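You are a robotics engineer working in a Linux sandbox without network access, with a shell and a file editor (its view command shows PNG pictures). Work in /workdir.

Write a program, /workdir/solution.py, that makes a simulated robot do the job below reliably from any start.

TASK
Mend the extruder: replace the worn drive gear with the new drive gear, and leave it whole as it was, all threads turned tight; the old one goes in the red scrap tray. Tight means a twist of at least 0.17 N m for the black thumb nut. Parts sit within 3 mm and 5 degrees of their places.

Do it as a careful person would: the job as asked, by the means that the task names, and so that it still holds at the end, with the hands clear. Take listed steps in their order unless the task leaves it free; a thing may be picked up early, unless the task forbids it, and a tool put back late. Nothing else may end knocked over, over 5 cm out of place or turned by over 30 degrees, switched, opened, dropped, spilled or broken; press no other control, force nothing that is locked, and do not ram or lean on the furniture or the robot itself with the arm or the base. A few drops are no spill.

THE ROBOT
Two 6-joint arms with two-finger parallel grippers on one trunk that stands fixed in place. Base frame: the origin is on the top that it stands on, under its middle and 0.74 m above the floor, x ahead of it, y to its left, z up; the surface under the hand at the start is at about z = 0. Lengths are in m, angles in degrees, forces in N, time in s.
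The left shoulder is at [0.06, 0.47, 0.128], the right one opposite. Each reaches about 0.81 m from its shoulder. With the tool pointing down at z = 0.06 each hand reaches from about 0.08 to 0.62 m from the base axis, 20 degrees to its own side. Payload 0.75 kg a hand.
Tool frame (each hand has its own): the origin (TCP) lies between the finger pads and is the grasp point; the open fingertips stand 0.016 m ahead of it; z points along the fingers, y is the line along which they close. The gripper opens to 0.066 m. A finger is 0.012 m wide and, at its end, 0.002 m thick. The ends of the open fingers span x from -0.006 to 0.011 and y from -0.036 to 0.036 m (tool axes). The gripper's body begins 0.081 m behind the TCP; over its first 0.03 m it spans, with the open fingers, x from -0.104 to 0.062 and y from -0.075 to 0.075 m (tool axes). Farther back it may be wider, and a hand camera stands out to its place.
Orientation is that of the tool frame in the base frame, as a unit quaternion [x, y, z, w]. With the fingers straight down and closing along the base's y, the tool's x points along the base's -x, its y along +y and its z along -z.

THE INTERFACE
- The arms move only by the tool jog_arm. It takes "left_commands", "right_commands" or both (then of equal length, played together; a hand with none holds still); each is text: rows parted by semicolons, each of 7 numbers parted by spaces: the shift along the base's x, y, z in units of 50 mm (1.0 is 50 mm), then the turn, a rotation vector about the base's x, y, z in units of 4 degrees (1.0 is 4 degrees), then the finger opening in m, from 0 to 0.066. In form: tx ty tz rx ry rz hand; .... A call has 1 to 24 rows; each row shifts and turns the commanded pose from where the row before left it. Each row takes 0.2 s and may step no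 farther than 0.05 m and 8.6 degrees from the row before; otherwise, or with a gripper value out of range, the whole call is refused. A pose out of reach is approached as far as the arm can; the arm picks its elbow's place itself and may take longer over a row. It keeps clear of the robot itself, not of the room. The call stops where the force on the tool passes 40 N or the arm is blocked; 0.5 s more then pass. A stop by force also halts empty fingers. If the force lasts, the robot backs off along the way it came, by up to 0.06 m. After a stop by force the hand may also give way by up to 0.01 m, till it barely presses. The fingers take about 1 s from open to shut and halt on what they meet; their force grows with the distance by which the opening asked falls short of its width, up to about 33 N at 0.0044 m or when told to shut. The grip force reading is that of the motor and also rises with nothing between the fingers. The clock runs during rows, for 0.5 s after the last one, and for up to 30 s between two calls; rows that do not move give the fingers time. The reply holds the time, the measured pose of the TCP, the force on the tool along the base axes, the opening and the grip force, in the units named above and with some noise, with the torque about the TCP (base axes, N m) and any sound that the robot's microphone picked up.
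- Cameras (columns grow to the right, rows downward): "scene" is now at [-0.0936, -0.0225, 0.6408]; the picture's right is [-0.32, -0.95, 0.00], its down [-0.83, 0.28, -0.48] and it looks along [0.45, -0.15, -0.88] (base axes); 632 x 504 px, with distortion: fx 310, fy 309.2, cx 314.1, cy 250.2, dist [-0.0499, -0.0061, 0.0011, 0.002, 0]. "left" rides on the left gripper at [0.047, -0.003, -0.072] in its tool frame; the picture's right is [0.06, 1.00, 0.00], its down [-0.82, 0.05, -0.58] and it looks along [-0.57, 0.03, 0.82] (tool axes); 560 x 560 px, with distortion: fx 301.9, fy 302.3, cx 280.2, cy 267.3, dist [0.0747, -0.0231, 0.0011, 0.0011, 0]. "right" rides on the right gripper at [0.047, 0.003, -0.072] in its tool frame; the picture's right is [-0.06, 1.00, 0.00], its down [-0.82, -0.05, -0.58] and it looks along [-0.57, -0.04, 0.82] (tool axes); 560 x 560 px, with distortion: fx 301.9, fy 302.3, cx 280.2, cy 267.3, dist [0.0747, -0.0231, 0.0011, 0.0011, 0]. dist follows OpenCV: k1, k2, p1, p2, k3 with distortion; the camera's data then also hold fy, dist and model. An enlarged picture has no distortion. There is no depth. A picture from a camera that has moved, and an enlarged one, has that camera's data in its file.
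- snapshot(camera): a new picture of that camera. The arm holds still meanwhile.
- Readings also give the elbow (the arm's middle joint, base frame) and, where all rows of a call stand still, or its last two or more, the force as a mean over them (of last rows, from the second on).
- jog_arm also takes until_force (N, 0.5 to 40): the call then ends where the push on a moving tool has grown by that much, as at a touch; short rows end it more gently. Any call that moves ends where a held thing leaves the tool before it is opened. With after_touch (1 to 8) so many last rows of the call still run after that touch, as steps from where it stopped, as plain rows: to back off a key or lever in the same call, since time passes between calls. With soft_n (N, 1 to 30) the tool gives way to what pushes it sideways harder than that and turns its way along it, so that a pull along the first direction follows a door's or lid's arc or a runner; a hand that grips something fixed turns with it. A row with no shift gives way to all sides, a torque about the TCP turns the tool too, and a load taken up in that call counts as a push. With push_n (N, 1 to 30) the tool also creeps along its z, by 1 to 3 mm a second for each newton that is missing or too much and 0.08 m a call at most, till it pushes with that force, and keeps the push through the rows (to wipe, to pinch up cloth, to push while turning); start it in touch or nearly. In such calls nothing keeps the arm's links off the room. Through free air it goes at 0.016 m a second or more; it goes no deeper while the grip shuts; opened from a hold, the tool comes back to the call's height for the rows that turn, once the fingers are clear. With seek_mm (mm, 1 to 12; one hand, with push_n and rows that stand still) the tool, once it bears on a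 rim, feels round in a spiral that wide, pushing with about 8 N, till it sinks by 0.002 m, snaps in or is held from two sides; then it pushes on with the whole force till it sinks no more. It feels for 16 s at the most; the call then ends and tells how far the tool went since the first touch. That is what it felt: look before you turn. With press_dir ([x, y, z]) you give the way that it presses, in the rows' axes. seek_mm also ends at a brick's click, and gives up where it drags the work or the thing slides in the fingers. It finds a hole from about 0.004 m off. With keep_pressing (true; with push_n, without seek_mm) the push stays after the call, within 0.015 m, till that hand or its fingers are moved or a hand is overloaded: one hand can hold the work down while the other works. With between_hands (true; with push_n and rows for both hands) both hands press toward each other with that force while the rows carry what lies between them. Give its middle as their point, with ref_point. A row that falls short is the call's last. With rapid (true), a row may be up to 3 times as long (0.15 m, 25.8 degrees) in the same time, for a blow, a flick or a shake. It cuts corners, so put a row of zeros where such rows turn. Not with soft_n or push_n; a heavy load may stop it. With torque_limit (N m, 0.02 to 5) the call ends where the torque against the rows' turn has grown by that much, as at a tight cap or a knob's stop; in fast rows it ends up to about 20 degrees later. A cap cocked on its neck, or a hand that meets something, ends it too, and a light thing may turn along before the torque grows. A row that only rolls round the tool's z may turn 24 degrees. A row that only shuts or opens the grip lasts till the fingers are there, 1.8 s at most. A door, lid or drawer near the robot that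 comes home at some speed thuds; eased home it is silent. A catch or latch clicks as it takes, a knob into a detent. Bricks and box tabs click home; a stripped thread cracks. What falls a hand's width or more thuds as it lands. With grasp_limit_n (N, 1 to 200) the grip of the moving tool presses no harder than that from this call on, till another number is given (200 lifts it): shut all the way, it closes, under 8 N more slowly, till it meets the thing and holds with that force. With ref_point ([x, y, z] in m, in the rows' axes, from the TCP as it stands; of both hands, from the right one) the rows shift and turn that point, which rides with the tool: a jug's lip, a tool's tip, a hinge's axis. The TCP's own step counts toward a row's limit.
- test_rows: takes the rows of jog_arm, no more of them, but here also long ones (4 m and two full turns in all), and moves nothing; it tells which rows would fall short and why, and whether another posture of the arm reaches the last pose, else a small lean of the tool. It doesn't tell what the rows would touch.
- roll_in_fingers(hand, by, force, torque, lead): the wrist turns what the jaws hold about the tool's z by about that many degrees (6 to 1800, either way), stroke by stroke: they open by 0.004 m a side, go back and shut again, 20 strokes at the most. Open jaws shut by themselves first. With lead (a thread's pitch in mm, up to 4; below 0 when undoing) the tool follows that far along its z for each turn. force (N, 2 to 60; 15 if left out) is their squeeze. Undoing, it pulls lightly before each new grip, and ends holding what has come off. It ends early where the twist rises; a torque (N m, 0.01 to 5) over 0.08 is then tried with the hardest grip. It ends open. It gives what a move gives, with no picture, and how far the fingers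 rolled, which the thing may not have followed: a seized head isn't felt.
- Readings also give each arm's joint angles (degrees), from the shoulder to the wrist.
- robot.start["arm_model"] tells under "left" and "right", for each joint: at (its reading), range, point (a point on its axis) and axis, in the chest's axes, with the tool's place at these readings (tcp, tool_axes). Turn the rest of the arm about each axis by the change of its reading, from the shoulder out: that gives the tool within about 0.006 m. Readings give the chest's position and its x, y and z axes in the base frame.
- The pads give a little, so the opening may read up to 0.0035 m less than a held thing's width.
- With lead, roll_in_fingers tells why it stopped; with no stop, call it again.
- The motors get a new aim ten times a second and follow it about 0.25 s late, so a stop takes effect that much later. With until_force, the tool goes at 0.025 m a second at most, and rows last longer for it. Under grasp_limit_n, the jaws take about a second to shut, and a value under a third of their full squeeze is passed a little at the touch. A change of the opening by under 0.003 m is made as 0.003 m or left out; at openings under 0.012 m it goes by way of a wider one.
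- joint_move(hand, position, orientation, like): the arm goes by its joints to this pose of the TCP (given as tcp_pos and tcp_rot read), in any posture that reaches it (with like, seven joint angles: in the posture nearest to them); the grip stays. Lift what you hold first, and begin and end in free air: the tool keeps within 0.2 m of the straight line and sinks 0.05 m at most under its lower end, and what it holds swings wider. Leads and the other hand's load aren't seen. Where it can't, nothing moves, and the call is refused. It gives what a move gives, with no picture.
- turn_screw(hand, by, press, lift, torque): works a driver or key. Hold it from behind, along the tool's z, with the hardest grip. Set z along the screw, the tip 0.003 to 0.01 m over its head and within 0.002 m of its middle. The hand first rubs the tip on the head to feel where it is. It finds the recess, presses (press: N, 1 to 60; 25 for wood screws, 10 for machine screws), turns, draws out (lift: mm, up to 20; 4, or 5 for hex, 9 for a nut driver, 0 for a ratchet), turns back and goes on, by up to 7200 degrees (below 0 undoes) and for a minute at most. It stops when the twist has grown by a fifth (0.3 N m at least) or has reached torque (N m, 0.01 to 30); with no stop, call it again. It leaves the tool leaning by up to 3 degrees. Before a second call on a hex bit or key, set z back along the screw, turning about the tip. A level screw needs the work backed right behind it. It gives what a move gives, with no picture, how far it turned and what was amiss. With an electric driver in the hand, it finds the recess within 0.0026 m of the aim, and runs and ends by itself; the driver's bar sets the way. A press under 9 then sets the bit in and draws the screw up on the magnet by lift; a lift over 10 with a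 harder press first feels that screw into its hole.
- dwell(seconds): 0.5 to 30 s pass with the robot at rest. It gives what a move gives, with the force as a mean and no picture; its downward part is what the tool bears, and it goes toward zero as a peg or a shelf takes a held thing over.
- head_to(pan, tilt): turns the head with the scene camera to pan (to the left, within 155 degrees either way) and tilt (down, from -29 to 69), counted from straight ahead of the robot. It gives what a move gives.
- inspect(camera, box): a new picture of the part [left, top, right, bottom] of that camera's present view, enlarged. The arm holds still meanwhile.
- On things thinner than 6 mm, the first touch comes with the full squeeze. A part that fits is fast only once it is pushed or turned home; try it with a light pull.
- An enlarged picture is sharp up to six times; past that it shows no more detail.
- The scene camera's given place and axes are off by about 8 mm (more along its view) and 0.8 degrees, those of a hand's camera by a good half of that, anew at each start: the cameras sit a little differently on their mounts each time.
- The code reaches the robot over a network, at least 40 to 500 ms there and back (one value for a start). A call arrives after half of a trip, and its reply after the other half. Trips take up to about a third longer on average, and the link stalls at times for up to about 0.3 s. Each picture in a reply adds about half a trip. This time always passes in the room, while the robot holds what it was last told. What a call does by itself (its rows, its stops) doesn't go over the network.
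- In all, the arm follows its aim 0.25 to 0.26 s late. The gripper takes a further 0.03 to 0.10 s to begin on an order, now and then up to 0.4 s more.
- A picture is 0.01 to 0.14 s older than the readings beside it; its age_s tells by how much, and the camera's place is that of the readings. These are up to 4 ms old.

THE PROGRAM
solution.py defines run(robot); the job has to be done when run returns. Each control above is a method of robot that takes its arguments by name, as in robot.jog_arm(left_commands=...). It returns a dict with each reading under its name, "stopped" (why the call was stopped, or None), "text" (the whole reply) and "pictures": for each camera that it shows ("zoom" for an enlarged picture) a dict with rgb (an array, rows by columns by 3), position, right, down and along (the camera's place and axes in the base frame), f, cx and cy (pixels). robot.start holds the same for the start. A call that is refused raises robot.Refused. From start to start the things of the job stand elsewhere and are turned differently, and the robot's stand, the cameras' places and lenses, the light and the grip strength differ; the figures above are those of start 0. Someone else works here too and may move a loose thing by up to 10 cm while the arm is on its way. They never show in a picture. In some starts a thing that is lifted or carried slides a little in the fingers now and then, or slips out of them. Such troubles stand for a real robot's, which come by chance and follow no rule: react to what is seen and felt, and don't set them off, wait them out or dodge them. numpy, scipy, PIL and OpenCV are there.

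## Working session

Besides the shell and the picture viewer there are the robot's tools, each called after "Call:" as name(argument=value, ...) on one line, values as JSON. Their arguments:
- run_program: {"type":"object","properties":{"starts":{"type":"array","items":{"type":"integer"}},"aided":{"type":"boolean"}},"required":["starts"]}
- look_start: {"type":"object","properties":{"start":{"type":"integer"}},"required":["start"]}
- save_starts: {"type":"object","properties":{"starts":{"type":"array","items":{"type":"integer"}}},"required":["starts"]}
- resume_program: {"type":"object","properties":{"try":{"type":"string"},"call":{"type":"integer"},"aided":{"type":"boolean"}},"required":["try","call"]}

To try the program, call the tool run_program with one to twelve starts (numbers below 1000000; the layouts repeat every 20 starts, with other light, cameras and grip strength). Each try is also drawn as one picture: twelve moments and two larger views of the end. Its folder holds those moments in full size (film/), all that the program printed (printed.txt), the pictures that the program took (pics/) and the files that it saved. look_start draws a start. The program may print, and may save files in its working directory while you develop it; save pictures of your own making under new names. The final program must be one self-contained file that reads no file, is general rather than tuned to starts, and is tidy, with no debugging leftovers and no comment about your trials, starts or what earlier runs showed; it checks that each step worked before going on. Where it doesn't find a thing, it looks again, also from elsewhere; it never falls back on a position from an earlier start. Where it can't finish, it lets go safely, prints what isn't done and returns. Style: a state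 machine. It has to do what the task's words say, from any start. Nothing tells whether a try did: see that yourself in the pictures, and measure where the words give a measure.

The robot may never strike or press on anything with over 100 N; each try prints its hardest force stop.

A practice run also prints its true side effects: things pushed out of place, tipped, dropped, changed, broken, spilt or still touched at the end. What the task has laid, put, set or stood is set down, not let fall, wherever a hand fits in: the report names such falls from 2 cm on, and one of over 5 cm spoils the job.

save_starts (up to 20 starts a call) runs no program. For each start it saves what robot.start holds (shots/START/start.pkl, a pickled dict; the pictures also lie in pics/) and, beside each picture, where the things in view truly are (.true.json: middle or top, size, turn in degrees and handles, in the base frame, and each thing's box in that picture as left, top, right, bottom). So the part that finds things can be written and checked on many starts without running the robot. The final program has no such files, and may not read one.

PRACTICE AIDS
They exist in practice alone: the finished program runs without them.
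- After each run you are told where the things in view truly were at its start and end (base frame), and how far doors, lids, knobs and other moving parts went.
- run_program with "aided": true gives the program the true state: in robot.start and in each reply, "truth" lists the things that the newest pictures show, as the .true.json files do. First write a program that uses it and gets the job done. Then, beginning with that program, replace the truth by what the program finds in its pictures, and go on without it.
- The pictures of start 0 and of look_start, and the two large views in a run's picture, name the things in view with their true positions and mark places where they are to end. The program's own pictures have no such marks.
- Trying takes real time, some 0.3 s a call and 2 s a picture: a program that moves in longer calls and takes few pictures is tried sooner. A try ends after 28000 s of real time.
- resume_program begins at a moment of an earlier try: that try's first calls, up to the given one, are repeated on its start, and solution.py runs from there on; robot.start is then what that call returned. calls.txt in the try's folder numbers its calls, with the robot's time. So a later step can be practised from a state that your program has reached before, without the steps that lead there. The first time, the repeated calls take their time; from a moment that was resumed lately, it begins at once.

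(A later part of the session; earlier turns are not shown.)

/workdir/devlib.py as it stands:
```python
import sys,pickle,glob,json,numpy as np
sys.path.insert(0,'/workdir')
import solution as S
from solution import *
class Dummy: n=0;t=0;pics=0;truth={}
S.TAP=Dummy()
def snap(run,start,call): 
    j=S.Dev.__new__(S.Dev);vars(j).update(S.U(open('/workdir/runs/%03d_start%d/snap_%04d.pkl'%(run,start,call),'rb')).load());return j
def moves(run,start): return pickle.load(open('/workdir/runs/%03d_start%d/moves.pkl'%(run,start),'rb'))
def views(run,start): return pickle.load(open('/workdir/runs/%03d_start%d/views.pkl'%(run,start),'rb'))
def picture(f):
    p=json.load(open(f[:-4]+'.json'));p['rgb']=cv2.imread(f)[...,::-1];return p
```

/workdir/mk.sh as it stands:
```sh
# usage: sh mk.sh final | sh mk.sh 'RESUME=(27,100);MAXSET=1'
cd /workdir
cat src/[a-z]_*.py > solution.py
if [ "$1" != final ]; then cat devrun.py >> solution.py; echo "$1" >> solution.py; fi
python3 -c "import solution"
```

View /workdir/runs/036_start3/film.png

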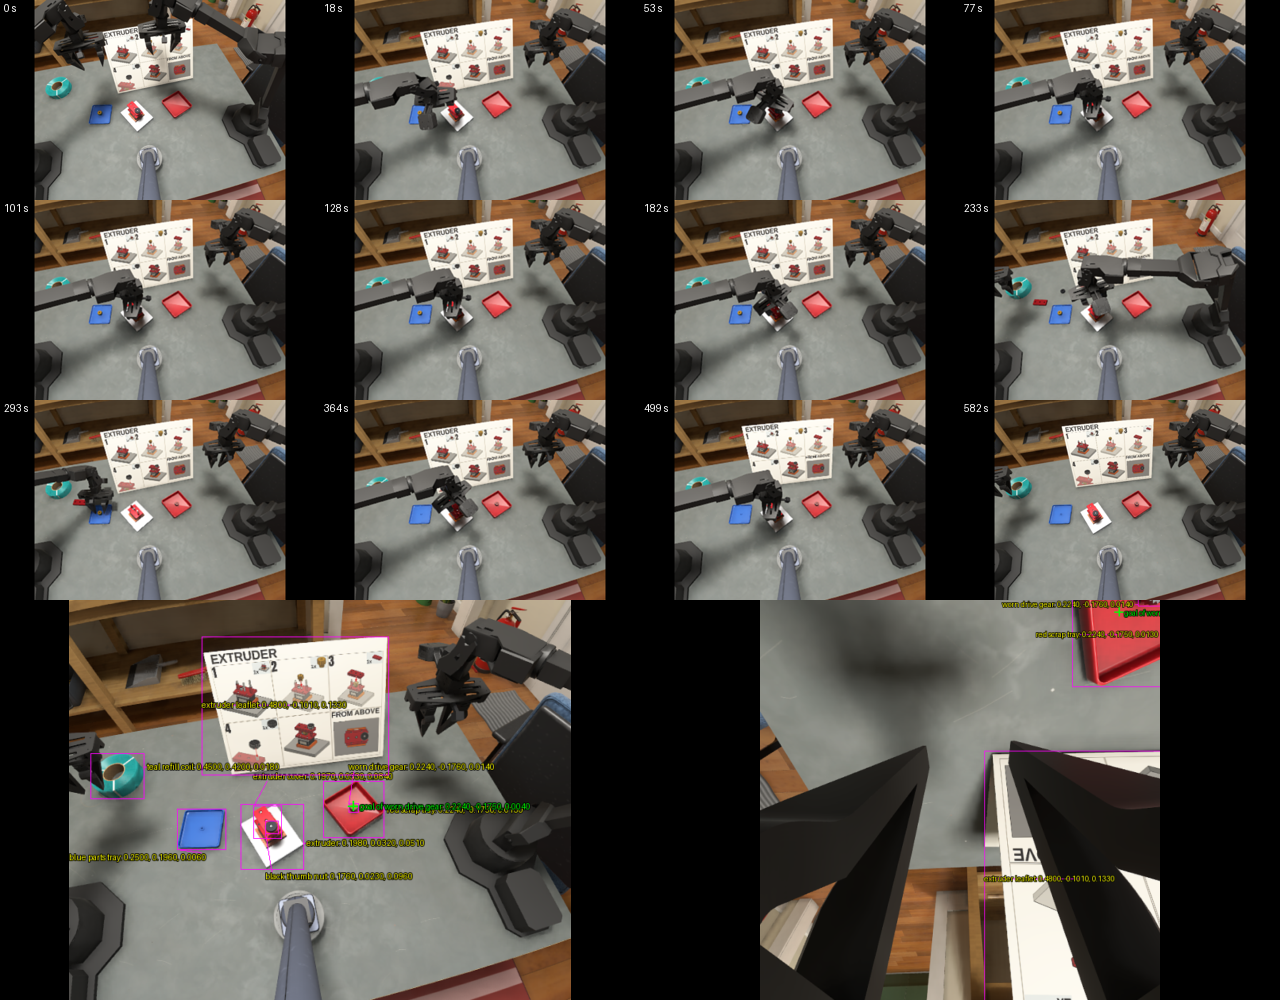

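```bash
cd /workdir && ls && wc -l src/*.py devrun.py devlib.py mk.sh && cat src/a_geometry.py src/b_vision.py
```

```text
an1.py
an10.py
an11.py
an12.py
an13.py
an14.py
an15.py
an16.py
an17.py
an2.py
an3.py
an4.py
an5.py
an6.py
an7.py
an8.py
an9.py
calib.py
ctl.py
ctl_old.py
dev.py
devlib.py
devrun.py
exp.py
exp1.py
job0.py
kin.py
link.py
load.py
mk.sh
models.py
mont.py
pics
plot.py
runs
shots
solution.py
src
start0
t1.py
t2.py
tmp
vis.py
   94 src/a_geometry.py
  285 src/b_vision.py
  100 src/c_things.py
  235 src/d_arm.py
  566 src/e_job.py
   97 devrun.py
   12 devlib.py
    5 mk.sh
 1394 total
"""Replace the extruder's worn drive gear with the new one.

The scene camera finds the things; the hand cameras then fit edge models to them,
which also calibrates each arm. A state machine takes the extruder apart, scraps the
worn gear and rebuilds the stack, looking before and after every step.

Poses are 4x4 matrices in metres. Angles are in degrees, small lengths in millimetres.
"""
from dataclasses import dataclass
from functools import cached_property, reduce

import cv2
import numpy as np
from numpy.linalg import inv, norm
from scipy.spatial import ConvexHull
from scipy.spatial.transform import Rotation

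MM = 1e-3


class Setback(Exception):
    """A step did not go as it should; the job regroups and looks again."""


# ------------------------------------------------------------------ geometry

def turn(vector):
    return Rotation.from_rotvec(vector, degrees=True).as_matrix()


def rotvec(matrix):
    return Rotation.from_matrix(matrix).as_rotvec(degrees=True)


def pose(rotation=np.eye(3), position=(0, 0, 0)):
    T = np.eye(4)
    T[:3, :3], T[:3, 3] = rotation, position
    return T


def at(x=0, y=0, z=0):
    return pose(position=np.array([x, y, z]) * MM)


def turned(x=0, y=0, z=0):
    return pose(turn([x, y, z]))


def upright(position, yaw):
    return pose(turn([0, 0, yaw]), position)


def raised(T, millimetres):
    return at(z=millimetres) @ T


def apply(T, points):
    return np.asarray(points) @ T[:3, :3].T + T[:3, 3]


def unit(vectors):
    return vectors / norm(vectors, axis=-1, keepdims=True)


def gap(A, B):
    """The shift (mm) and turn (degrees) from pose A to pose B, along the outer axes."""
    return np.r_[(B[:3, 3] - A[:3, 3]) / MM, rotvec(B[:3, :3] @ A[:3, :3].T)]


def moved(T, step):
    return pose(turn(step[3:]) @ T[:3, :3], T[:3, 3] + step[:3] * MM)


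def heading(T):
    return np.degrees(np.arctan2(T[1, 0] - T[0, 1], T[0, 0] + T[1, 1]))


def tilt(T):
    return np.degrees(np.arccos(np.clip(T[2, 2], -1, 1)))


def wrapped(angle):
    return (angle + 180) % 360 - 180


def angle_about(axis, a, b):
    """The turn about the axis that takes direction a towards direction b."""
    return np.degrees(np.arctan2(axis @ np.cross(a, b), a @ b - (a @ axis) * (b @ axis)))


def variances(*sigmas):
    return np.diag(np.square(np.hstack(sigmas).astype(float)))


# ------------------------------------------------------------------ vision

class View:
    """A picture without distortion, with the pose of its camera and what blocks its sight."""
    COARSE = 3

    def __init__(self, picture):
        rgb = np.ascontiguousarray(picture["rgb"])
        self.f, self.centre = picture["f"], np.array([picture["cx"], picture["cy"]], float)
        if picture.get("dist") is not None:
            ideal = np.array([[self.f, 0, self.centre[0]], [0, self.f, self.centre[1]], [0, 0, 1]])
            lens = ideal.copy()
            lens[1, 1] = picture["fy"]
            rgb = cv2.undistort(rgb, lens, np.array(picture["dist"], float), None, ideal)
        self.rgb, self.size = rgb, np.array(rgb.shape[1::-1])
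        self.image = cv2.GaussianBlur(np.sqrt(rgb.astype(np.float32) + 8) * 16, (0, 0), 0.9)
        axes = np.array([picture["right"], picture["down"], picture["along"]]).T
        self.pose = pose(Rotation.from_matrix(axes).as_matrix(), picture["position"])
        self.blockers = []

    @property
    def eye(self):
        return self.pose[:3, 3]

    def project(self, points):
        local = apply(inv(self.pose), points)
        return local[..., :2] / np.maximum(local[..., 2:], 1e-3) * self.f + self.centre

    def rays(self, pixels):
        flat = (np.asarray(pixels, float) - self.centre) / self.f
        return unit(np.insert(flat, 2, 1, axis=-1) @ self.pose[:3, :3].T)

    def at_height(self, pixels, z):
        rays = self.rays(pixels)
        return self.eye + rays * (z - self.eye[2]) / np.minimum(rays[..., 2:], -0.05)

    @cached_property
    def edge_maps(self):
        """Coarse maps of edge strength, one for each of twelve directions."""
        small = cv2.resize(self.image, None, fx=1 / self.COARSE, fy=1 / self.COARSE, interpolation=cv2.INTER_AREA)
        gx, gy = cv2.Sobel(small, cv2.CV_32F, 1, 0) / 8, cv2.Sobel(small, cv2.CV_32F, 0, 1) / 8
        size = norm(np.hypot(gx, gy), axis=2)
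        maps = []
        for angle in np.arange(12) * np.pi / 12:
            along = norm(gx * np.cos(angle) + gy * np.sin(angle), axis=2)
            maps.append(cv2.GaussianBlur((along / (size + 1e-3)) ** 8 * size ** 2 / (size ** 2 + 100), (0, 0), 1))
        return np.array(maps, np.float32)

    @cached_property
    def balanced(self):
        """The picture scaled so that the grey of the table is (1, 1, 1)."""
        rgb = cv2.GaussianBlur(self.rgb.astype(np.float32), (0, 0), 0.7)
        grey = (rgb.min(axis=2) > 0.6 * rgb.max(axis=2)) & (rgb.max(axis=2) > 70)
        return (rgb + 4) / (np.median(rgb[grey], axis=0) + 4 if grey.any() else 128)

    def patches(self, colour, z):
        """Centre and side lengths (mm, longer first) of each patch of a colour that lies at height z."""
        mask = colour(*np.moveaxis(self.balanced, 2, 0)).astype(np.uint8)
        mask = cv2.morphologyEx(mask, cv2.MORPH_CLOSE, np.ones((3, 3), np.uint8))
        found = []
        for outline in cv2.findContours(mask, cv2.RETR_EXTERNAL, cv2.CHAIN_APPROX_NONE)[0]:
            if len(outline) >= 8:
                points = self.at_height(outline[:, 0], z)[:, :2] / MM
                centre, sides, _ = cv2.minAreaRect(points.astype(np.float32))
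                found.append((np.r_[np.array(centre) * MM, z], np.sort(sides)[::-1]))
        return found


class Shape:
    """Edges to look for in a picture, and convex solids that hide edges. Built in millimetres."""

    def __init__(self):
        self.solids, self.marks, self.tubes, self.bores = [], [], [], []

    def solid(self, corners):
        self.solids.append(ConvexHull(np.array(corners, float) * MM).equations)

    def line(self, a, b, face1=(0, 0, 0), face2=(0, 0, 0), radius=0, step=1.5, trim=0.8):
        """An edge between two faces, given by their normals; it may be rounded."""
        a, b = np.array(a, float), np.array(b, float)
        length, along = norm(b - a), unit(b - a)
        for u in np.linspace(trim, length - trim, max(2, int((length - 2 * trim) / step))):
            self.marks.append([*(a + u * along) * MM, *along, *face1, *face2, radius * MM, 1])

    def box(self, low, high, radius=0, step=1.5, edges=True):
        ends, inset = np.array([low, high], float), 0.15 + 0.35 * radius
        self.solid(np.stack(np.meshgrid(*(ends + [[inset], [-inset]]).T), -1).reshape(-1, 3))
        for axis, i, j in np.ndindex(3 * edges, 2, 2):
            u, v = (axis + 1) % 3, (axis + 2) % 3
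            face1, face2 = np.eye(3)[u] * (2 * i - 1), np.eye(3)[v] * (2 * j - 1)
            edge = ends.copy()
            edge[:, u], edge[:, v] = ends[i, u], ends[j, v]
            self.line(*(edge - radius * (face1 + face2)), face1, face2, radius, step, 0.8 + radius)

    def ring(self, x, y, z, radius, count=24, weight=1):
        for a in np.arange(count) * 2 * np.pi / count:
            point = np.array([x + radius * np.cos(a), y + radius * np.sin(a), z]) * MM
            self.marks.append([*point, -np.sin(a), np.cos(a), 0, 0, 0, 0, 0, 0, 0, 0, weight])

    def rod(self, x, y, z0, z1, radius, weight=1):
        self.solid([[x + (radius - 0.1) * np.cos(a), y + (radius - 0.1) * np.sin(a), z]
                    for a in np.arange(16) * np.pi / 8 for z in (z0 + 0.1, z1 - 0.1)])
        for z in np.linspace(z0 + 0.7, z1 - 0.7, max(2, int((z1 - z0) / 1.5))) if weight else ():
            self.tubes.append([x * MM, y * MM, z * MM, radius * MM, weight])

    def bore(self, x, z0, z1, radius, weight=1):
        """A hole right through: its upper rim, and the lower one as far as it shows inside."""
        self.ring(x, 0, z1, radius, weight=weight)
        self.bores.append([x * MM, z0 * MM, z1 * MM, radius * MM, weight])

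    def star(self, teeth, root, tip, z0, z1, step):
        a = np.arange(2 * teeth) * np.pi / teeth
        corners = np.c_[np.cos(a), np.sin(a), 0 * a] * np.tile([tip, root], teeth)[:, None]
        for p, q in zip(corners, np.roll(corners, -1, axis=0)):
            flank = unit(np.cross(q - p, [0, 0, 1]))
            self.line(p + [0, 0, z1], q + [0, 0, z1], step=step, trim=0.6)
            self.line(p + [0, 0, z0], q + [0, 0, z0], flank, (0, 0, -1), step=step, trim=0.6)
        self.rod(0, 0, z0, z1, root, weight=0)

    def hides(self, eye, points, margin=0):
        hidden = np.zeros(len(points), bool)
        for planes in self.solids:
            start, rate = planes[:, :3] @ eye + planes[:, 3] - margin, (points - eye) @ planes[:, :3].T
            with np.errstate(divide="ignore", invalid="ignore"):
                t = -start / rate
            enter, leave = np.where(rate < 0, t, 0).max(axis=1), np.where(rate > 0, t, 1).min(axis=1)
            hidden |= np.maximum(enter, 0) < np.minimum(leave, 1)
        return hidden

    def edges(self, eye):
        """Rows of point, direction and weight for the edges that show from the eye."""
        marks = np.array(self.marks)
        points, along, face1, face2 = (marks[:, k:k + 3] for k in (0, 3, 6, 9))
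        sight = unit(eye - points)
        front1, front2 = (sight * face1).sum(axis=1), (sight * face2).sum(axis=1)
        shows = ~face1.any(axis=1) | (front1 * front2 < 0) | ((marks[:, 12] == 0) & (front1 > 0) & (front2 > 0))
        side = unit(np.cross(along, sight))
        side *= np.sign((side * (face1 + face2)).sum(axis=1, keepdims=True))
        rows = [np.c_[points + side * marks[:, 12:13], along, marks[:, 13]][shows]]
        if self.tubes:
            tubes = np.array(self.tubes)
            towards = eye[:2] - tubes[:, :2]
            c = np.minimum(tubes[:, 3:4] / norm(towards, axis=1, keepdims=True), 1)
            for sign in (1, -1):
                rim = unit(towards) * c + sign * unit(towards)[:, ::-1] * [-1, 1] * np.sqrt(1 - c * c)
                rows.append(np.c_[tubes[:, :2] + rim * tubes[:, 3:4], tubes[:, 2],
                                  np.tile([0, 0, 1], (len(tubes), 1)), tubes[:, 4]][c[:, 0] < 0.5])
        rows = np.vstack(rows)
        rows = [rows[~self.hides(eye, rows[:, :3])]]
        a = np.arange(24) * np.pi / 12
        for x, z0, z1, radius, weight in self.bores:
            rim = np.c_[x + radius * np.cos(a), radius * np.sin(a), z0 + 0 * a]
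            mouth = rim + (eye - rim) * (z1 - z0) / (eye[2] - z0)
            inside = (np.hypot(mouth[:, 0] - x, mouth[:, 1]) < radius - 0.3 * MM) & (eye[2] > z1)
            rows.append(np.c_[rim, -np.sin(a), np.cos(a), 0 * a, weight + 0 * a][inside])
        return np.vstack(rows)


def joined(*members):
    """One shape from several, each given with its shift."""
    whole = Shape()
    for shape, T in members:
        shift = T[:3, 3]
        whole.solids += [np.c_[planes[:, :3], planes[:, 3] - planes[:, :3] @ shift] for planes in shape.solids]
        whole.marks += [[*(row[:3] + shift), *row[3:]] for row in shape.marks]
        whole.tubes += [[*(row[:3] + shift), *row[3:]] for row in shape.tubes]
    return whole


def visible(view, shape, T, blockers):
    eye = apply(inv(T), view.eye)
    rows = shape.edges(eye)
    points = apply(T, rows[:, :3])
    pixels = view.project(points)
    shows = ((pixels > 4) & (pixels < view.size - 5)).all(axis=1)
    shows &= norm(np.cross(rows[:, 3:6], unit(eye - rows[:, :3])), axis=1) > 0.15
    for blocker, B in [*view.blockers, *blockers]:
        shows &= ~blocker.hides(apply(inv(B), view.eye), apply(inv(B), points), 0.7 * MM)
    return rows[shows, :3], rows[shows, 3:6], rows[shows, 6]


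def in_picture(view, T, points, along):
    pixels = view.project(apply(T, points))
    tangents = unit(view.project(apply(T, points + 1e-4 * along)) - pixels)
    return pixels, tangents, tangents[:, ::-1] * [-1, 1]


def nearest_edges(view, pixels, tangents, normals, sigma):
    """Distance along each normal to the likeliest edge in the picture, and its strength (0 to 1)."""
    reach = int(np.ceil(2.5 * sigma)) + 1
    steps = np.arange(-reach - 2, reach + 3)[None, :, None] * normals[:, None]
    profile = 0
    for offset in (-2, 0, 2):
        grid = ((pixels + offset * tangents)[:, None] + steps).astype(np.float32)
        profile = profile + cv2.remap(view.image, grid, None, cv2.INTER_LINEAR, borderMode=cv2.BORDER_REPLICATE) / 3
    slope = norm(profile[:, 2:] - profile[:, :-2], axis=2) / 2
    a, b, c = slope[:, :-2], slope[:, 1:-1], slope[:, 2:]
    distance = np.arange(-reach, reach + 1) + np.clip(0.5 * (a - c) / np.minimum(a - 2 * b + c, -1e-6), -0.5, 0.5)
    strength = np.where((b >= a) & (b > c), b * b / (b * b + 36), 0)
    best = np.arange(len(pixels)), np.argmax(strength * np.exp(-distance ** 2 / (2 * sigma ** 2)), axis=1)
    return distance[best], strength[best]


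@dataclass
class Search:
    """A shape to be found in a view near a guessed pose.

    The doubt gives the spread of the guess about the pivot, along and about the shape's
    own axes. Every fit returns a pose and the share of the edges that it explains.
    """
    view: View
    shape: Shape
    guess: np.ndarray
    pivot: np.ndarray
    doubt: tuple
    blockers: tuple = ()

    def fit(self, T, sigmas=(10, 7, 5, 3.5, 2.5, 2, 1.5, 1.5)):
        view, pivot = self.view, self.pivot
        prior = 1 / np.r_[np.array(self.doubt[:3]) * MM, np.radians(self.doubt[3:])] ** 2
        for k, sigma in enumerate(sigmas):
            if k % 3 == 0:
                points, along, weights = visible(view, self.shape, T, self.blockers)
                if len(points) < 25:
                    return T, 0.0
            pixels, tangents, normals = in_picture(view, T, points, along)
            distance, strength = nearest_edges(view, pixels, tangents, normals, sigma)
            to_camera = inv(view.pose) @ T
            local = apply(to_camera, points)
            slope = np.c_[normals, -(normals * local[:, :2]).sum(axis=1) / local[:, 2]] * view.f / local[:, 2:]
            slope = slope @ to_camera[:3, :3]
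            J = np.c_[slope, np.cross(points - pivot, slope)]
            X = inv(self.guess) @ T
            strayed = np.r_[apply(X, pivot) - pivot, np.radians(rotvec(X[:3, :3]))]
            step = np.zeros(6)
            for scale in (sigma, 0.7 * sigma, 0.5 * sigma):
                w = weights * strength / (1 + ((distance - J @ step) / scale) ** 2) ** 2 / max(2, sigma) ** 2
                step = np.linalg.solve(J.T @ (J * w[:, None]) + np.diag(prior), J.T @ (w * distance) - prior * strayed)
            R = turn(np.degrees(step[3:]))
            T = T @ pose(R, pivot - R @ pivot + step[:3])
        return T, float(np.average(strength * np.exp(-(distance - J @ step) ** 2 / 2.9), weights=weights))

    def shifts(self, T, reach, count):
        """Poses shifted across the picture, by up to reach mm, where the outline meets edges; each with a merit."""
        view, k = self.view, View.COARSE
        points, along, weights = visible(view, self.shape, T, self.blockers)
        if len(points) < 25:
            return []
        pixels, _, normals = in_picture(view, T, points, along)
        middle = apply(T, self.pivot)
        distance = norm(middle - view.eye)
        r = int(min(reach * MM / distance * view.f, 240) / k) + 1
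        maps = np.pad(view.edge_maps, ((0, 0), (r + 1, r + 1), (r + 1, r + 1)), constant_values=0.1)
        directions = np.round(np.arctan2(normals[:, 1], normals[:, 0]) / np.pi * 12).astype(int) % 12
        merit = np.zeros((2 * r + 1, 2 * r + 1), np.float32)
        for (x, y), d, w in zip(np.round((pixels - 1) / k).astype(int) + 1, directions, weights / weights.sum()):
            merit += w * maps[d, y:y + 2 * r + 1, x:x + 2 * r + 1]
        peaks = np.argwhere(merit >= cv2.dilate(merit, np.ones((5, 5))))
        found = []
        for y, x in sorted(peaks, key=lambda p: -merit[p[0], p[1]])[:count]:
            ray = view.rays(view.project(middle) + (np.array([x, y]) - r) * k)
            found.append((pose(position=view.eye + ray * distance - middle) @ T, merit[y, x]))
        return found

    def scan(self, starts, reach, count=6):
        """The best fit among the likeliest shifts of several starting poses."""
        shifted = [found for T in starts for found in self.shifts(T, reach, max(2, count // len(starts)))]
        fits = [self.fit(T) for T, _ in sorted(shifted, key=lambda found: -found[1])[:count]]
        return max(fits, key=lambda found: found[1], default=(self.guess, 0.0))

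    def swung(self, T, x=0, y=0, z=0):
        return T @ pose(position=self.pivot) @ turned(x, y, z) @ pose(position=-self.pivot)

    def locate(self, reach, good=0.68, rounds=8):
        """Fit from the guess, then from ever more starts round it until the fit is good."""
        random, best = np.random.default_rng(0), self.fit(self.guess)
        for k in range(rounds):
            if best[1] > good:
                break
            base, spread = (best[0], 0.3) if k % 3 == 2 else (self.guess, 0.8)
            starts = [self.swung(base, *random.normal(size=3) * self.doubt[3:] * spread) for _ in range(5)]
            best = max(best, self.scan([base, *starts], reach, 5), key=lambda found: found[1])
        return self.fit(best[0], (3, 2, 1.5, 1.5))
```

```bash
cd /workdir && cat src/c_things.py src/d_arm.py
```

```text
# ------------------------------------------------------------------ the things

PAD = 3.5            # middle of the finger pads along the tool's x
TIPS = 16            # the fingertips along the tool's z
MIDDLE = at(z=80)    # middle of the stack, in the extruder's frame


def body_shape():
    """The extruder without its loose parts; x runs from the pin past the shaft to the stud."""
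    shape = Shape()
    shape.box((-65, -50, 0), (65, 50, 11.6), radius=0.6, step=3)
    shape.box((-27.35, -27.35, 11.6), (27.35, 27.35, 22.4))
    shape.box((-21, -21, 8), (21, 21, 52), edges=False)
    shape.box((-31.05, -21, 51.8), (31.05, 21, 57.7), radius=1.4)
    for x, y in ((1, 1), (1, -1), (-1, 1), (-1, -1)):
        shape.ring(15.55 * x, 15.55 * y, 58.2, 2.42, 12)
    for x, radius, foot, top in ((-24, 3.05, 79.5, 87.9), (0, 2.55, 62, 87.9), (24, 3.05, 79.5, 102.4)):
        shape.rod(x, 0, foot, top - 3, radius)
        shape.ring(x, 0, top, 1.95, 16)
    for x in (-24, 24):
        shape.rod(x, 0, 58, 78.8, 4.5, weight=0.3)
    shape.ring(-12.9, 0, 64, 4.7, weight=0.5)
    return shape


def cover_shape():
    shape = Shape()
    shape.box((-34, -15, 0), (34, 15, 10))
    for x in (-24, 0, 24):
        shape.bore(x, 0, 10, 3.25)
    return shape


def nut_shape():
    shape = Shape()
    shape.star(24, 11.6, 12.25, 4.4, 14, step=0.5)
    shape.bore(0, 0, 14, 3.3)
    return shape


def gear_shape():
    shape = Shape()
    shape.star(17, 9.05, 10.8, 8.3, 20, step=0.7)
    shape.bore(0, 0, 20, 2.75, weight=2)
    shape.rod(0, 0, 0, 8, 7, weight=0)
    return shape


def finger_shape(opening):
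    shape = Shape()
    y = opening / MM / 2 - 0.05
    a, b, c = np.array([[PAD + 5.04, y, TIPS], [PAD - 5.04, y, TIPS], [PAD + 5.04, y + 1.6, TIPS]])
    inner, outer = np.array([-7.8, 2.2, -22]), np.array([4, 10.5, -22])
    roots = [b + 2.5 * inner, c + 2.5 * outer, a + [10, 5.5, -55], b + [-19.5, 26.25, -55]]
    for side in (-1, 1):
        mirror = np.array([1, side, 1])
        for start, end, step in ((a, b, 0.6), (a, c, 0.35), (b, b + inner, 1), (c, c + 0.7 * outer, 1)):
            shape.line(start * mirror, end * mirror, step=step, trim=step)
        shape.solid(np.array([a, b, c, *roots]) * mirror + [0, 0.1 * side, -0.1])
    return shape


def red(r, g, b):
    return (r > 1.5 * g) & (r > 1.35 * b)


def blue(r, g, b):
    return (b > 1.5 * r) & (b > 1.15 * g)


def gold(r, g, b):
    return (r > 1.7 * b) & (g > 1.3 * b) & (g > 0.5 * r)


def black(r, g, b):
    return np.maximum(np.maximum(r, g), b) < 0.5


@dataclass(eq=False)
class Part:
    name: str
    shape: Shape
    colour: object
    seat: np.ndarray     # its pose in the extruder's frame
    entry: float         # height over the seat at which it meets the tip of its post
    height: float
    width: float         # between the fingers
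    tips: float          # height of the fingertips when they grip it
    lean: float          # of the tool, by preference
    tooth: float = 0     # angle from tooth to tooth; none if it is not round


OVERHEAD = -28           # the lean that puts the hand's camera on the axis of what it holds
BODY = body_shape()
NUT = Part("thumb nut", nut_shape(), black, at(24, 0, 89), 13, 14, 23.4, 4.5, OVERHEAD, 15)
COVER = Part("cover", cover_shape(), red, at(0, 0, 79), 23, 10, 29.6, 2, 0)
WORN_GEAR = Part("worn gear", gear_shape(), red, at(0, 0, 58), 29.5, 20, 20.4, 9, 0, 360 / 17)
NEW_GEAR = Part("new gear", gear_shape(), gold, at(0, 0, 58), 29.5, 20, 20.4, 9, OVERHEAD, 360 / 17)


# ------------------------------------------------------------------ an arm

JOINTS = [0, 1, 3, 4, 5, 6]                   # the six that move
SHOULDER, ELBOW, PITCH, ROLL = 1, 2, 4, 5
ROW_UNITS = np.array([50, 50, 50, 4, 4, 4.0])
ROW_GRAIN = np.array([0.1, 0.1, 0.1, 0.04, 0.04, 0.04])    # the robot rounds finer steps
GRIPPER_LOW, GRIPPER_HIGH = np.array([-104, -75, -140]), np.array([62, 75, -81])


def grained(row):
    return np.round(row / ROW_GRAIN) * ROW_GRAIN


class Arm:
    """Kinematics, calibration and motion of one arm.

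    q holds the joint readings. The calibration (six joint offsets, then the shift and turn of
    the camera on its mount) makes true poses of them. The joints trail their aim by a bias
    and, in the direction of travel, by a dead band; both are learnt from every free move.
    """

    def __init__(self, robot, side):
        self.robot, self.side = robot, side
        model, chest = robot.start["arm_model"][side], np.array(robot.start["chest position"])
        self.zero, self.limits = np.array(model["at"])[JOINTS], np.array(model["range"])[JOINTS]
        self.points, self.axes = np.array(model["point"])[JOINTS] + chest, unit(np.array(model["axis"])[JOINTS])
        self.home = pose(Rotation.from_matrix(np.array(model["tool_axes"]).T).as_matrix(), model["tcp"] + chest)
        self.base, self.roll_sign = self.points[SHOULDER], -np.sign(self.axes[ROLL] @ self.home[:3, 2])
        self.calibration, self.calibrated = np.zeros(12), False
        self.lag = np.array([0, -1, -0.2, 0, 0, 0, 0.1, 1.15, 0.3, 0, 0, 0])
        self.lag_doubt = variances(0.08, 0.4, 0.3, 0.1, 0.1, 0.15, 0.05, 0.3, 0.15, 0, 0, 0)
        self.read(robot.start)
        self.opening = round(self.width * MM, 3)
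        self.mount = inv(self.pose) @ View(robot.start["pictures"][side]).pose
        self.command = self.pose
        lag = np.cross(self.command[:3, 2], [0, 0, -1])
        if norm(lag) < 0.03:                  # it has been told to point straight down
            self.command = moved(self.command, np.r_[0, 0, 0, np.degrees(lag)])
        self.aim = self.inverse(self.command)

    def forward(self, q):
        """The tool's pose and the Jacobian (mm and degrees a degree) at these joint angles."""
        T, axes, points = np.eye(4), [], []
        for R, axis, point in zip(turn(self.axes * (q - self.zero)[:, None]), self.axes, self.points):
            axes.append(T[:3, :3] @ axis)
            points.append(apply(T, point))
            T = T @ pose(R, point - R @ point)
        T = T @ self.home
        return T, np.c_[np.radians(np.cross(axes, T[:3, 3] - points)) / MM, axes].T

    def inverse(self, T):
        """Joint readings that put the tool at T, or stretch the arm towards it."""
        a, elbow, wrist = self.axes, self.points[ELBOW], self.points[PITCH]
        upper, fore, target = elbow - self.base, wrist - elbow, apply(T @ inv(self.home), wrist) - self.base
        bend = (target @ target - upper @ upper - fore @ fore) / (2 * norm(upper) * norm(fore))
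        d = np.zeros(6)
        d[2] = np.degrees(np.arccos(np.clip(bend, -1, 0.985))) - angle_about(a[2], upper, fore)
        d[0] = angle_about(a[0], upper + fore, target)
        d[1] = angle_about(a[1], upper + turn(a[2] * d[2]) @ fore, turn(-a[0] * d[0]) @ target)
        rest = turn(-a[2] * d[2]) @ turn(-a[1] * d[1]) @ turn(-a[0] * d[0]) @ T[:3, :3] @ self.home[:3, :3].T
        d[4] = np.degrees(np.arccos(np.clip(a[3] @ rest @ a[5], -1, 1))) - angle_about(a[4], a[3], a[5])
        d[3] = angle_about(a[3], turn(a[4] * d[4]) @ a[5], rest @ a[5])
        d[5] = angle_about(a[5], a[4], turn(-a[4] * d[4]) @ turn(-a[3] * d[3]) @ rest @ a[4])
        return wrapped(self.zero + d - self.calibration[:6])

    def strain(self, T):
        """How awkward it is to hold the tool at T; infinite where the arm cannot."""
        q = self.inverse(T)
        slack = np.minimum(q - self.limits[:, 0], self.limits[:, 1] - q)
        if q[ELBOW] < 28 or q[PITCH] < 12 or slack.min() < 8:
            return np.inf
        return np.square(np.maximum([60 - q[ELBOW], q[ELBOW] - 130, 40 - q[PITCH], 30 - slack.min()], 0) / 12).sum()

    @property
    def pose(self):
        return self.forward(self.q + self.calibration[:6])[0]

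    def roll(self, T=None):
        """The last joint's angle, now or at T, counted anticlockwise as seen from behind the tool."""
        return (self.q if T is None else self.inverse(T))[ROLL] * self.roll_sign

    def read(self, reply):
        q = np.array(reply[f"{self.side}_joint angles"])[JOINTS]
        T = pose(Rotation.from_quat(reply[f"{self.side}_tcp_rot"]).as_matrix(), reply[f"{self.side}_tcp_pos"])
        self.q = q + self.correction(q, T, np.full(6, 0.04))
        self.width = reply[f"{self.side}_opening"] / MM
        self.twist = reply[f"{self.side}_wrist_torque"][2]

    def correction(self, q, T, freedom):
        """The change of q, of about the given size for each joint, that brings the tool closer to T."""
        F, J = self.forward(q)
        return np.linalg.solve(J.T @ J / 0.01 + np.diag(freedom ** -2.0), J.T @ gap(F, T) / 0.01)

    def jog(self, rows, aim, hold=2, **options):
        """Play rows of shift (mm) and turn (degrees) that end at this joint aim. Returns what stopped them, if anything."""
        rows = [*rows, *[np.zeros(6)] * hold]
        for k in range(0, len(rows), 24):
            text = ";".join(" ".join(f"{v:.4f}" for v in (*row / ROW_UNITS, self.opening)) for row in rows[k:k + 24])
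            reply = self.robot.jog_arm(**{f"{self.side}_commands": text}, **options)
            self.read(reply)
            if reply["stopped"]:
                self.aim, self.command = self.q, self.forward(self.q)[0]
                self.lag_doubt[:6, :6] += np.eye(6) * 0.3 ** 2
                return reply["stopped"]
        self.aim, self.command = aim, reduce(moved, rows, self.command)
        return None

    def send(self, aims, **options):
        rows, T = [], self.command
        for q in aims:
            N = self.forward(q)[0]
            step = gap(T, N)
            for left in range(int(max(norm(step[:3]) / 49, norm(step[3:]) / 8.5)) + 1, 0, -1):
                rows.append(grained(gap(T, N) / left))
                T = moved(T, rows[-1])
        return self.jog(rows, aims[-1], **options)

    def spin(self, angle, pace=22, **options):
        """Turn the last joint alone, anticlockwise as seen from behind the tool, by at most pace degrees a row."""
        count = int(abs(angle) / pace) + 1
        rows = [grained(np.r_[0, 0, 0, -self.command[:3, 2] * angle / count])] * count
        self.lag_doubt[:6, :6] += variances(np.full(6, abs(angle) / 2000))
        return self.jog(rows, self.aim + np.eye(6)[ROLL] * angle * self.roll_sign, **options)

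    def follow(self, way, free, **options):
        """Drive the joints through these readings, making up for their lag."""
        start = q = self.q
        bias, band = self.lag[:6], np.maximum(self.lag[6:], 0)
        side, run, aims = np.clip((self.aim - q - bias) / (band + 1e-6), -1, 1), np.zeros(6), []
        for goal in way:
            step = goal - q
            new_side = np.where(abs(step) > 0.02, np.sign(step), 0)
            if np.abs((new_side - side) * band).max() > 0.4:
                aims.append(q + bias + new_side * band)
            aims.append(goal + bias + new_side * band)
            q, side, run = goal, new_side, np.where(run * step < 0, 0, run) + step
        stopped = self.send(aims, **options)
        drift = min(0.4, 0.07 + 0.01 * np.abs(self.q - start)[:ROLL].max())
        self.lag_doubt[:6, :6] += variances(np.array([0.3, 1, 0.6, 0.3, 0.5, 0.5]) * drift)
        if free and not stopped:
            to_joints, H = inv(self.forward(self.q)[1]), np.c_[np.eye(6), np.diag(side)]
            noise = to_joints @ variances(0.5, 0.5, 0.5, 0.2, 0.2, 0.2) @ to_joints.T
            noise += variances(np.where(np.abs(run) > 0.15, 0, band) + 0.03)
            gain = self.lag_doubt @ H.T @ inv(H @ self.lag_doubt @ H.T + noise)
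            self.lag = np.clip(self.lag + gain @ (self.aim - self.q - H @ self.lag), -3, 3)
            self.lag_doubt = self.lag_doubt - gain @ H @ self.lag_doubt
        return stopped

    def route(self, stops, step=25):
        """Joint readings along straight lines through the stops, at most step mm apart."""
        offsets, way, here, poses = self.calibration[:6], [self.q], self.pose[:3, 3], []
        for T in stops:
            q0, q1, shift = way[-1], self.inverse(T), T[:3, 3] - here
            count = int(max(norm(shift) / MM / step, np.abs(q1 - q0).max() / 8)) + 1
            for u in np.arange(1, count + 1) / count:
                poses.append(pose(self.forward(q0 + u * (q1 - q0) + offsets)[0][:3, :3], here + u * shift))
                way.append(self.inverse(poses[-1]))
            here = T[:3, 3]
        way, freedom = np.array(way[1:]), np.full(6, 2.0)
        if np.abs(way[:, SHOULDER] - self.q[SHOULDER]).max() < 0.4:    # not worth crossing its dead band
            way[:, SHOULDER], freedom[SHOULDER] = self.q[SHOULDER], 1e-4
        if way[-1, ELBOW] < 15:
            raise Setback(f"the {self.side} arm does not reach so far")
        return [q + np.clip(self.correction(q + offsets, T, freedom), -1.5, 1.5) for q, T in zip(way, poses)]

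    def go(self, *stops, step=25):
        """Move through free air."""
        stopped = self.follow(self.route(stops, step), free=True)
        if stopped:
            raise Setback(f"the {self.side} arm was stopped: {stopped}")

    def push(self, *stops, step=3, **options):
        """Move while in touch with something. Returns why the move was stopped, if it was."""
        return self.follow(self.route(stops, step), free=False, **options)

    def settle(self, T, across=0.8, height=2, tries=5):
        """Go to T, and again until the tool rests that close (mm) to it."""
        for _ in range(tries):
            miss = gap(self.pose, T)
            if norm(miss[:2]) < across and abs(miss[2]) < height and norm(miss[3:]) < 1.2:
                return
            self.go(T, step=8)

    def set_fingers(self, millimetres):
        self.opening = millimetres * MM
        self.jog([], self.aim, hold=3 if millimetres else 1)

    def camera(self, q, calibration):
        return self.forward(q + calibration[:6])[0] @ moved(self.mount, calibration[6:])

    def look(self, point=None, half=280):
        """A view of so many pixels to each side of a point; without a point, of the whole picture."""
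        camera = self.camera(self.q, self.calibration)
        local = np.array([0, 0, 1]) if point is None else apply(inv(camera), point)
        x, y = np.clip(local[:2] / local[2] * 302 + [280, 267], half, 560 - half).astype(int).tolist()
        view = View(self.robot.inspect(camera=self.side, box=[x - half, y - half, x + half, y + half])["pictures"]["zoom"])
        view.pose, view.blockers = camera, [(finger_shape(self.width * MM), self.pose)]
        return view

    def sight_fingers(self):
        """Where the camera sees the point between the fingertips, in its own frame."""
        tip = np.array([PAD, 0, TIPS]) * MM
        view = self.look(apply(self.pose, tip), 150)
        fingers, view.blockers = view.blockers[0][0], []
        T, score = Search(view, fingers, self.pose, self.mount[:3, 3], (4, 4, 4, 0.1, 0.1, 0.1)).scan([self.pose], 14)
        if score < 0.35:
            raise Setback(f"the {self.side} camera does not see its fingers")
        return apply(inv(view.pose) @ T, tip)

    def calibrate(self, tip, sightings, extruder, doubt):
        """Fit the calibration to the fingertips and to sightings (q, pose in the camera) of the extruder.

        Returns the extruder's pose and how badly the sightings agree with it.
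        """
        sigmas = np.array([2, 1.5, 1.5, 2.5, 2.5, 2.5, 3, 3, 3, 0.4, 0.4, 0.4, doubt, doubt, 1.5])

        def placed(x):
            return upright(np.r_[extruder[:2, 3] + x[12:14] * MM, 0], heading(extruder) + x[14])

        def misses(x):
            rows = [x / sigmas, (apply(moved(self.mount, x[6:12]), tip) / MM - [PAD, 0, TIPS]) / [0.2, 0.2, 0.3]]
            for q, seen in sightings:
                miss = gap(placed(x) @ MIDDLE, self.camera(q, x[:12]) @ seen @ MIDDLE)
                rows.append(miss / [0.3, 0.3, 0.6, 0.15, 0.15, 0.12])
            return np.hstack(rows)

        x = np.zeros(15)
        for _ in range(4):
            miss = misses(x)
            J = np.array([misses(x + d) - miss for d in 1e-3 * np.eye(15)]).T / 1e-3
            x = x - np.linalg.lstsq(J, miss, rcond=None)[0]
        self.calibration = x[:12]
        return placed(x), np.sqrt(np.mean(misses(x) ** 2))
```

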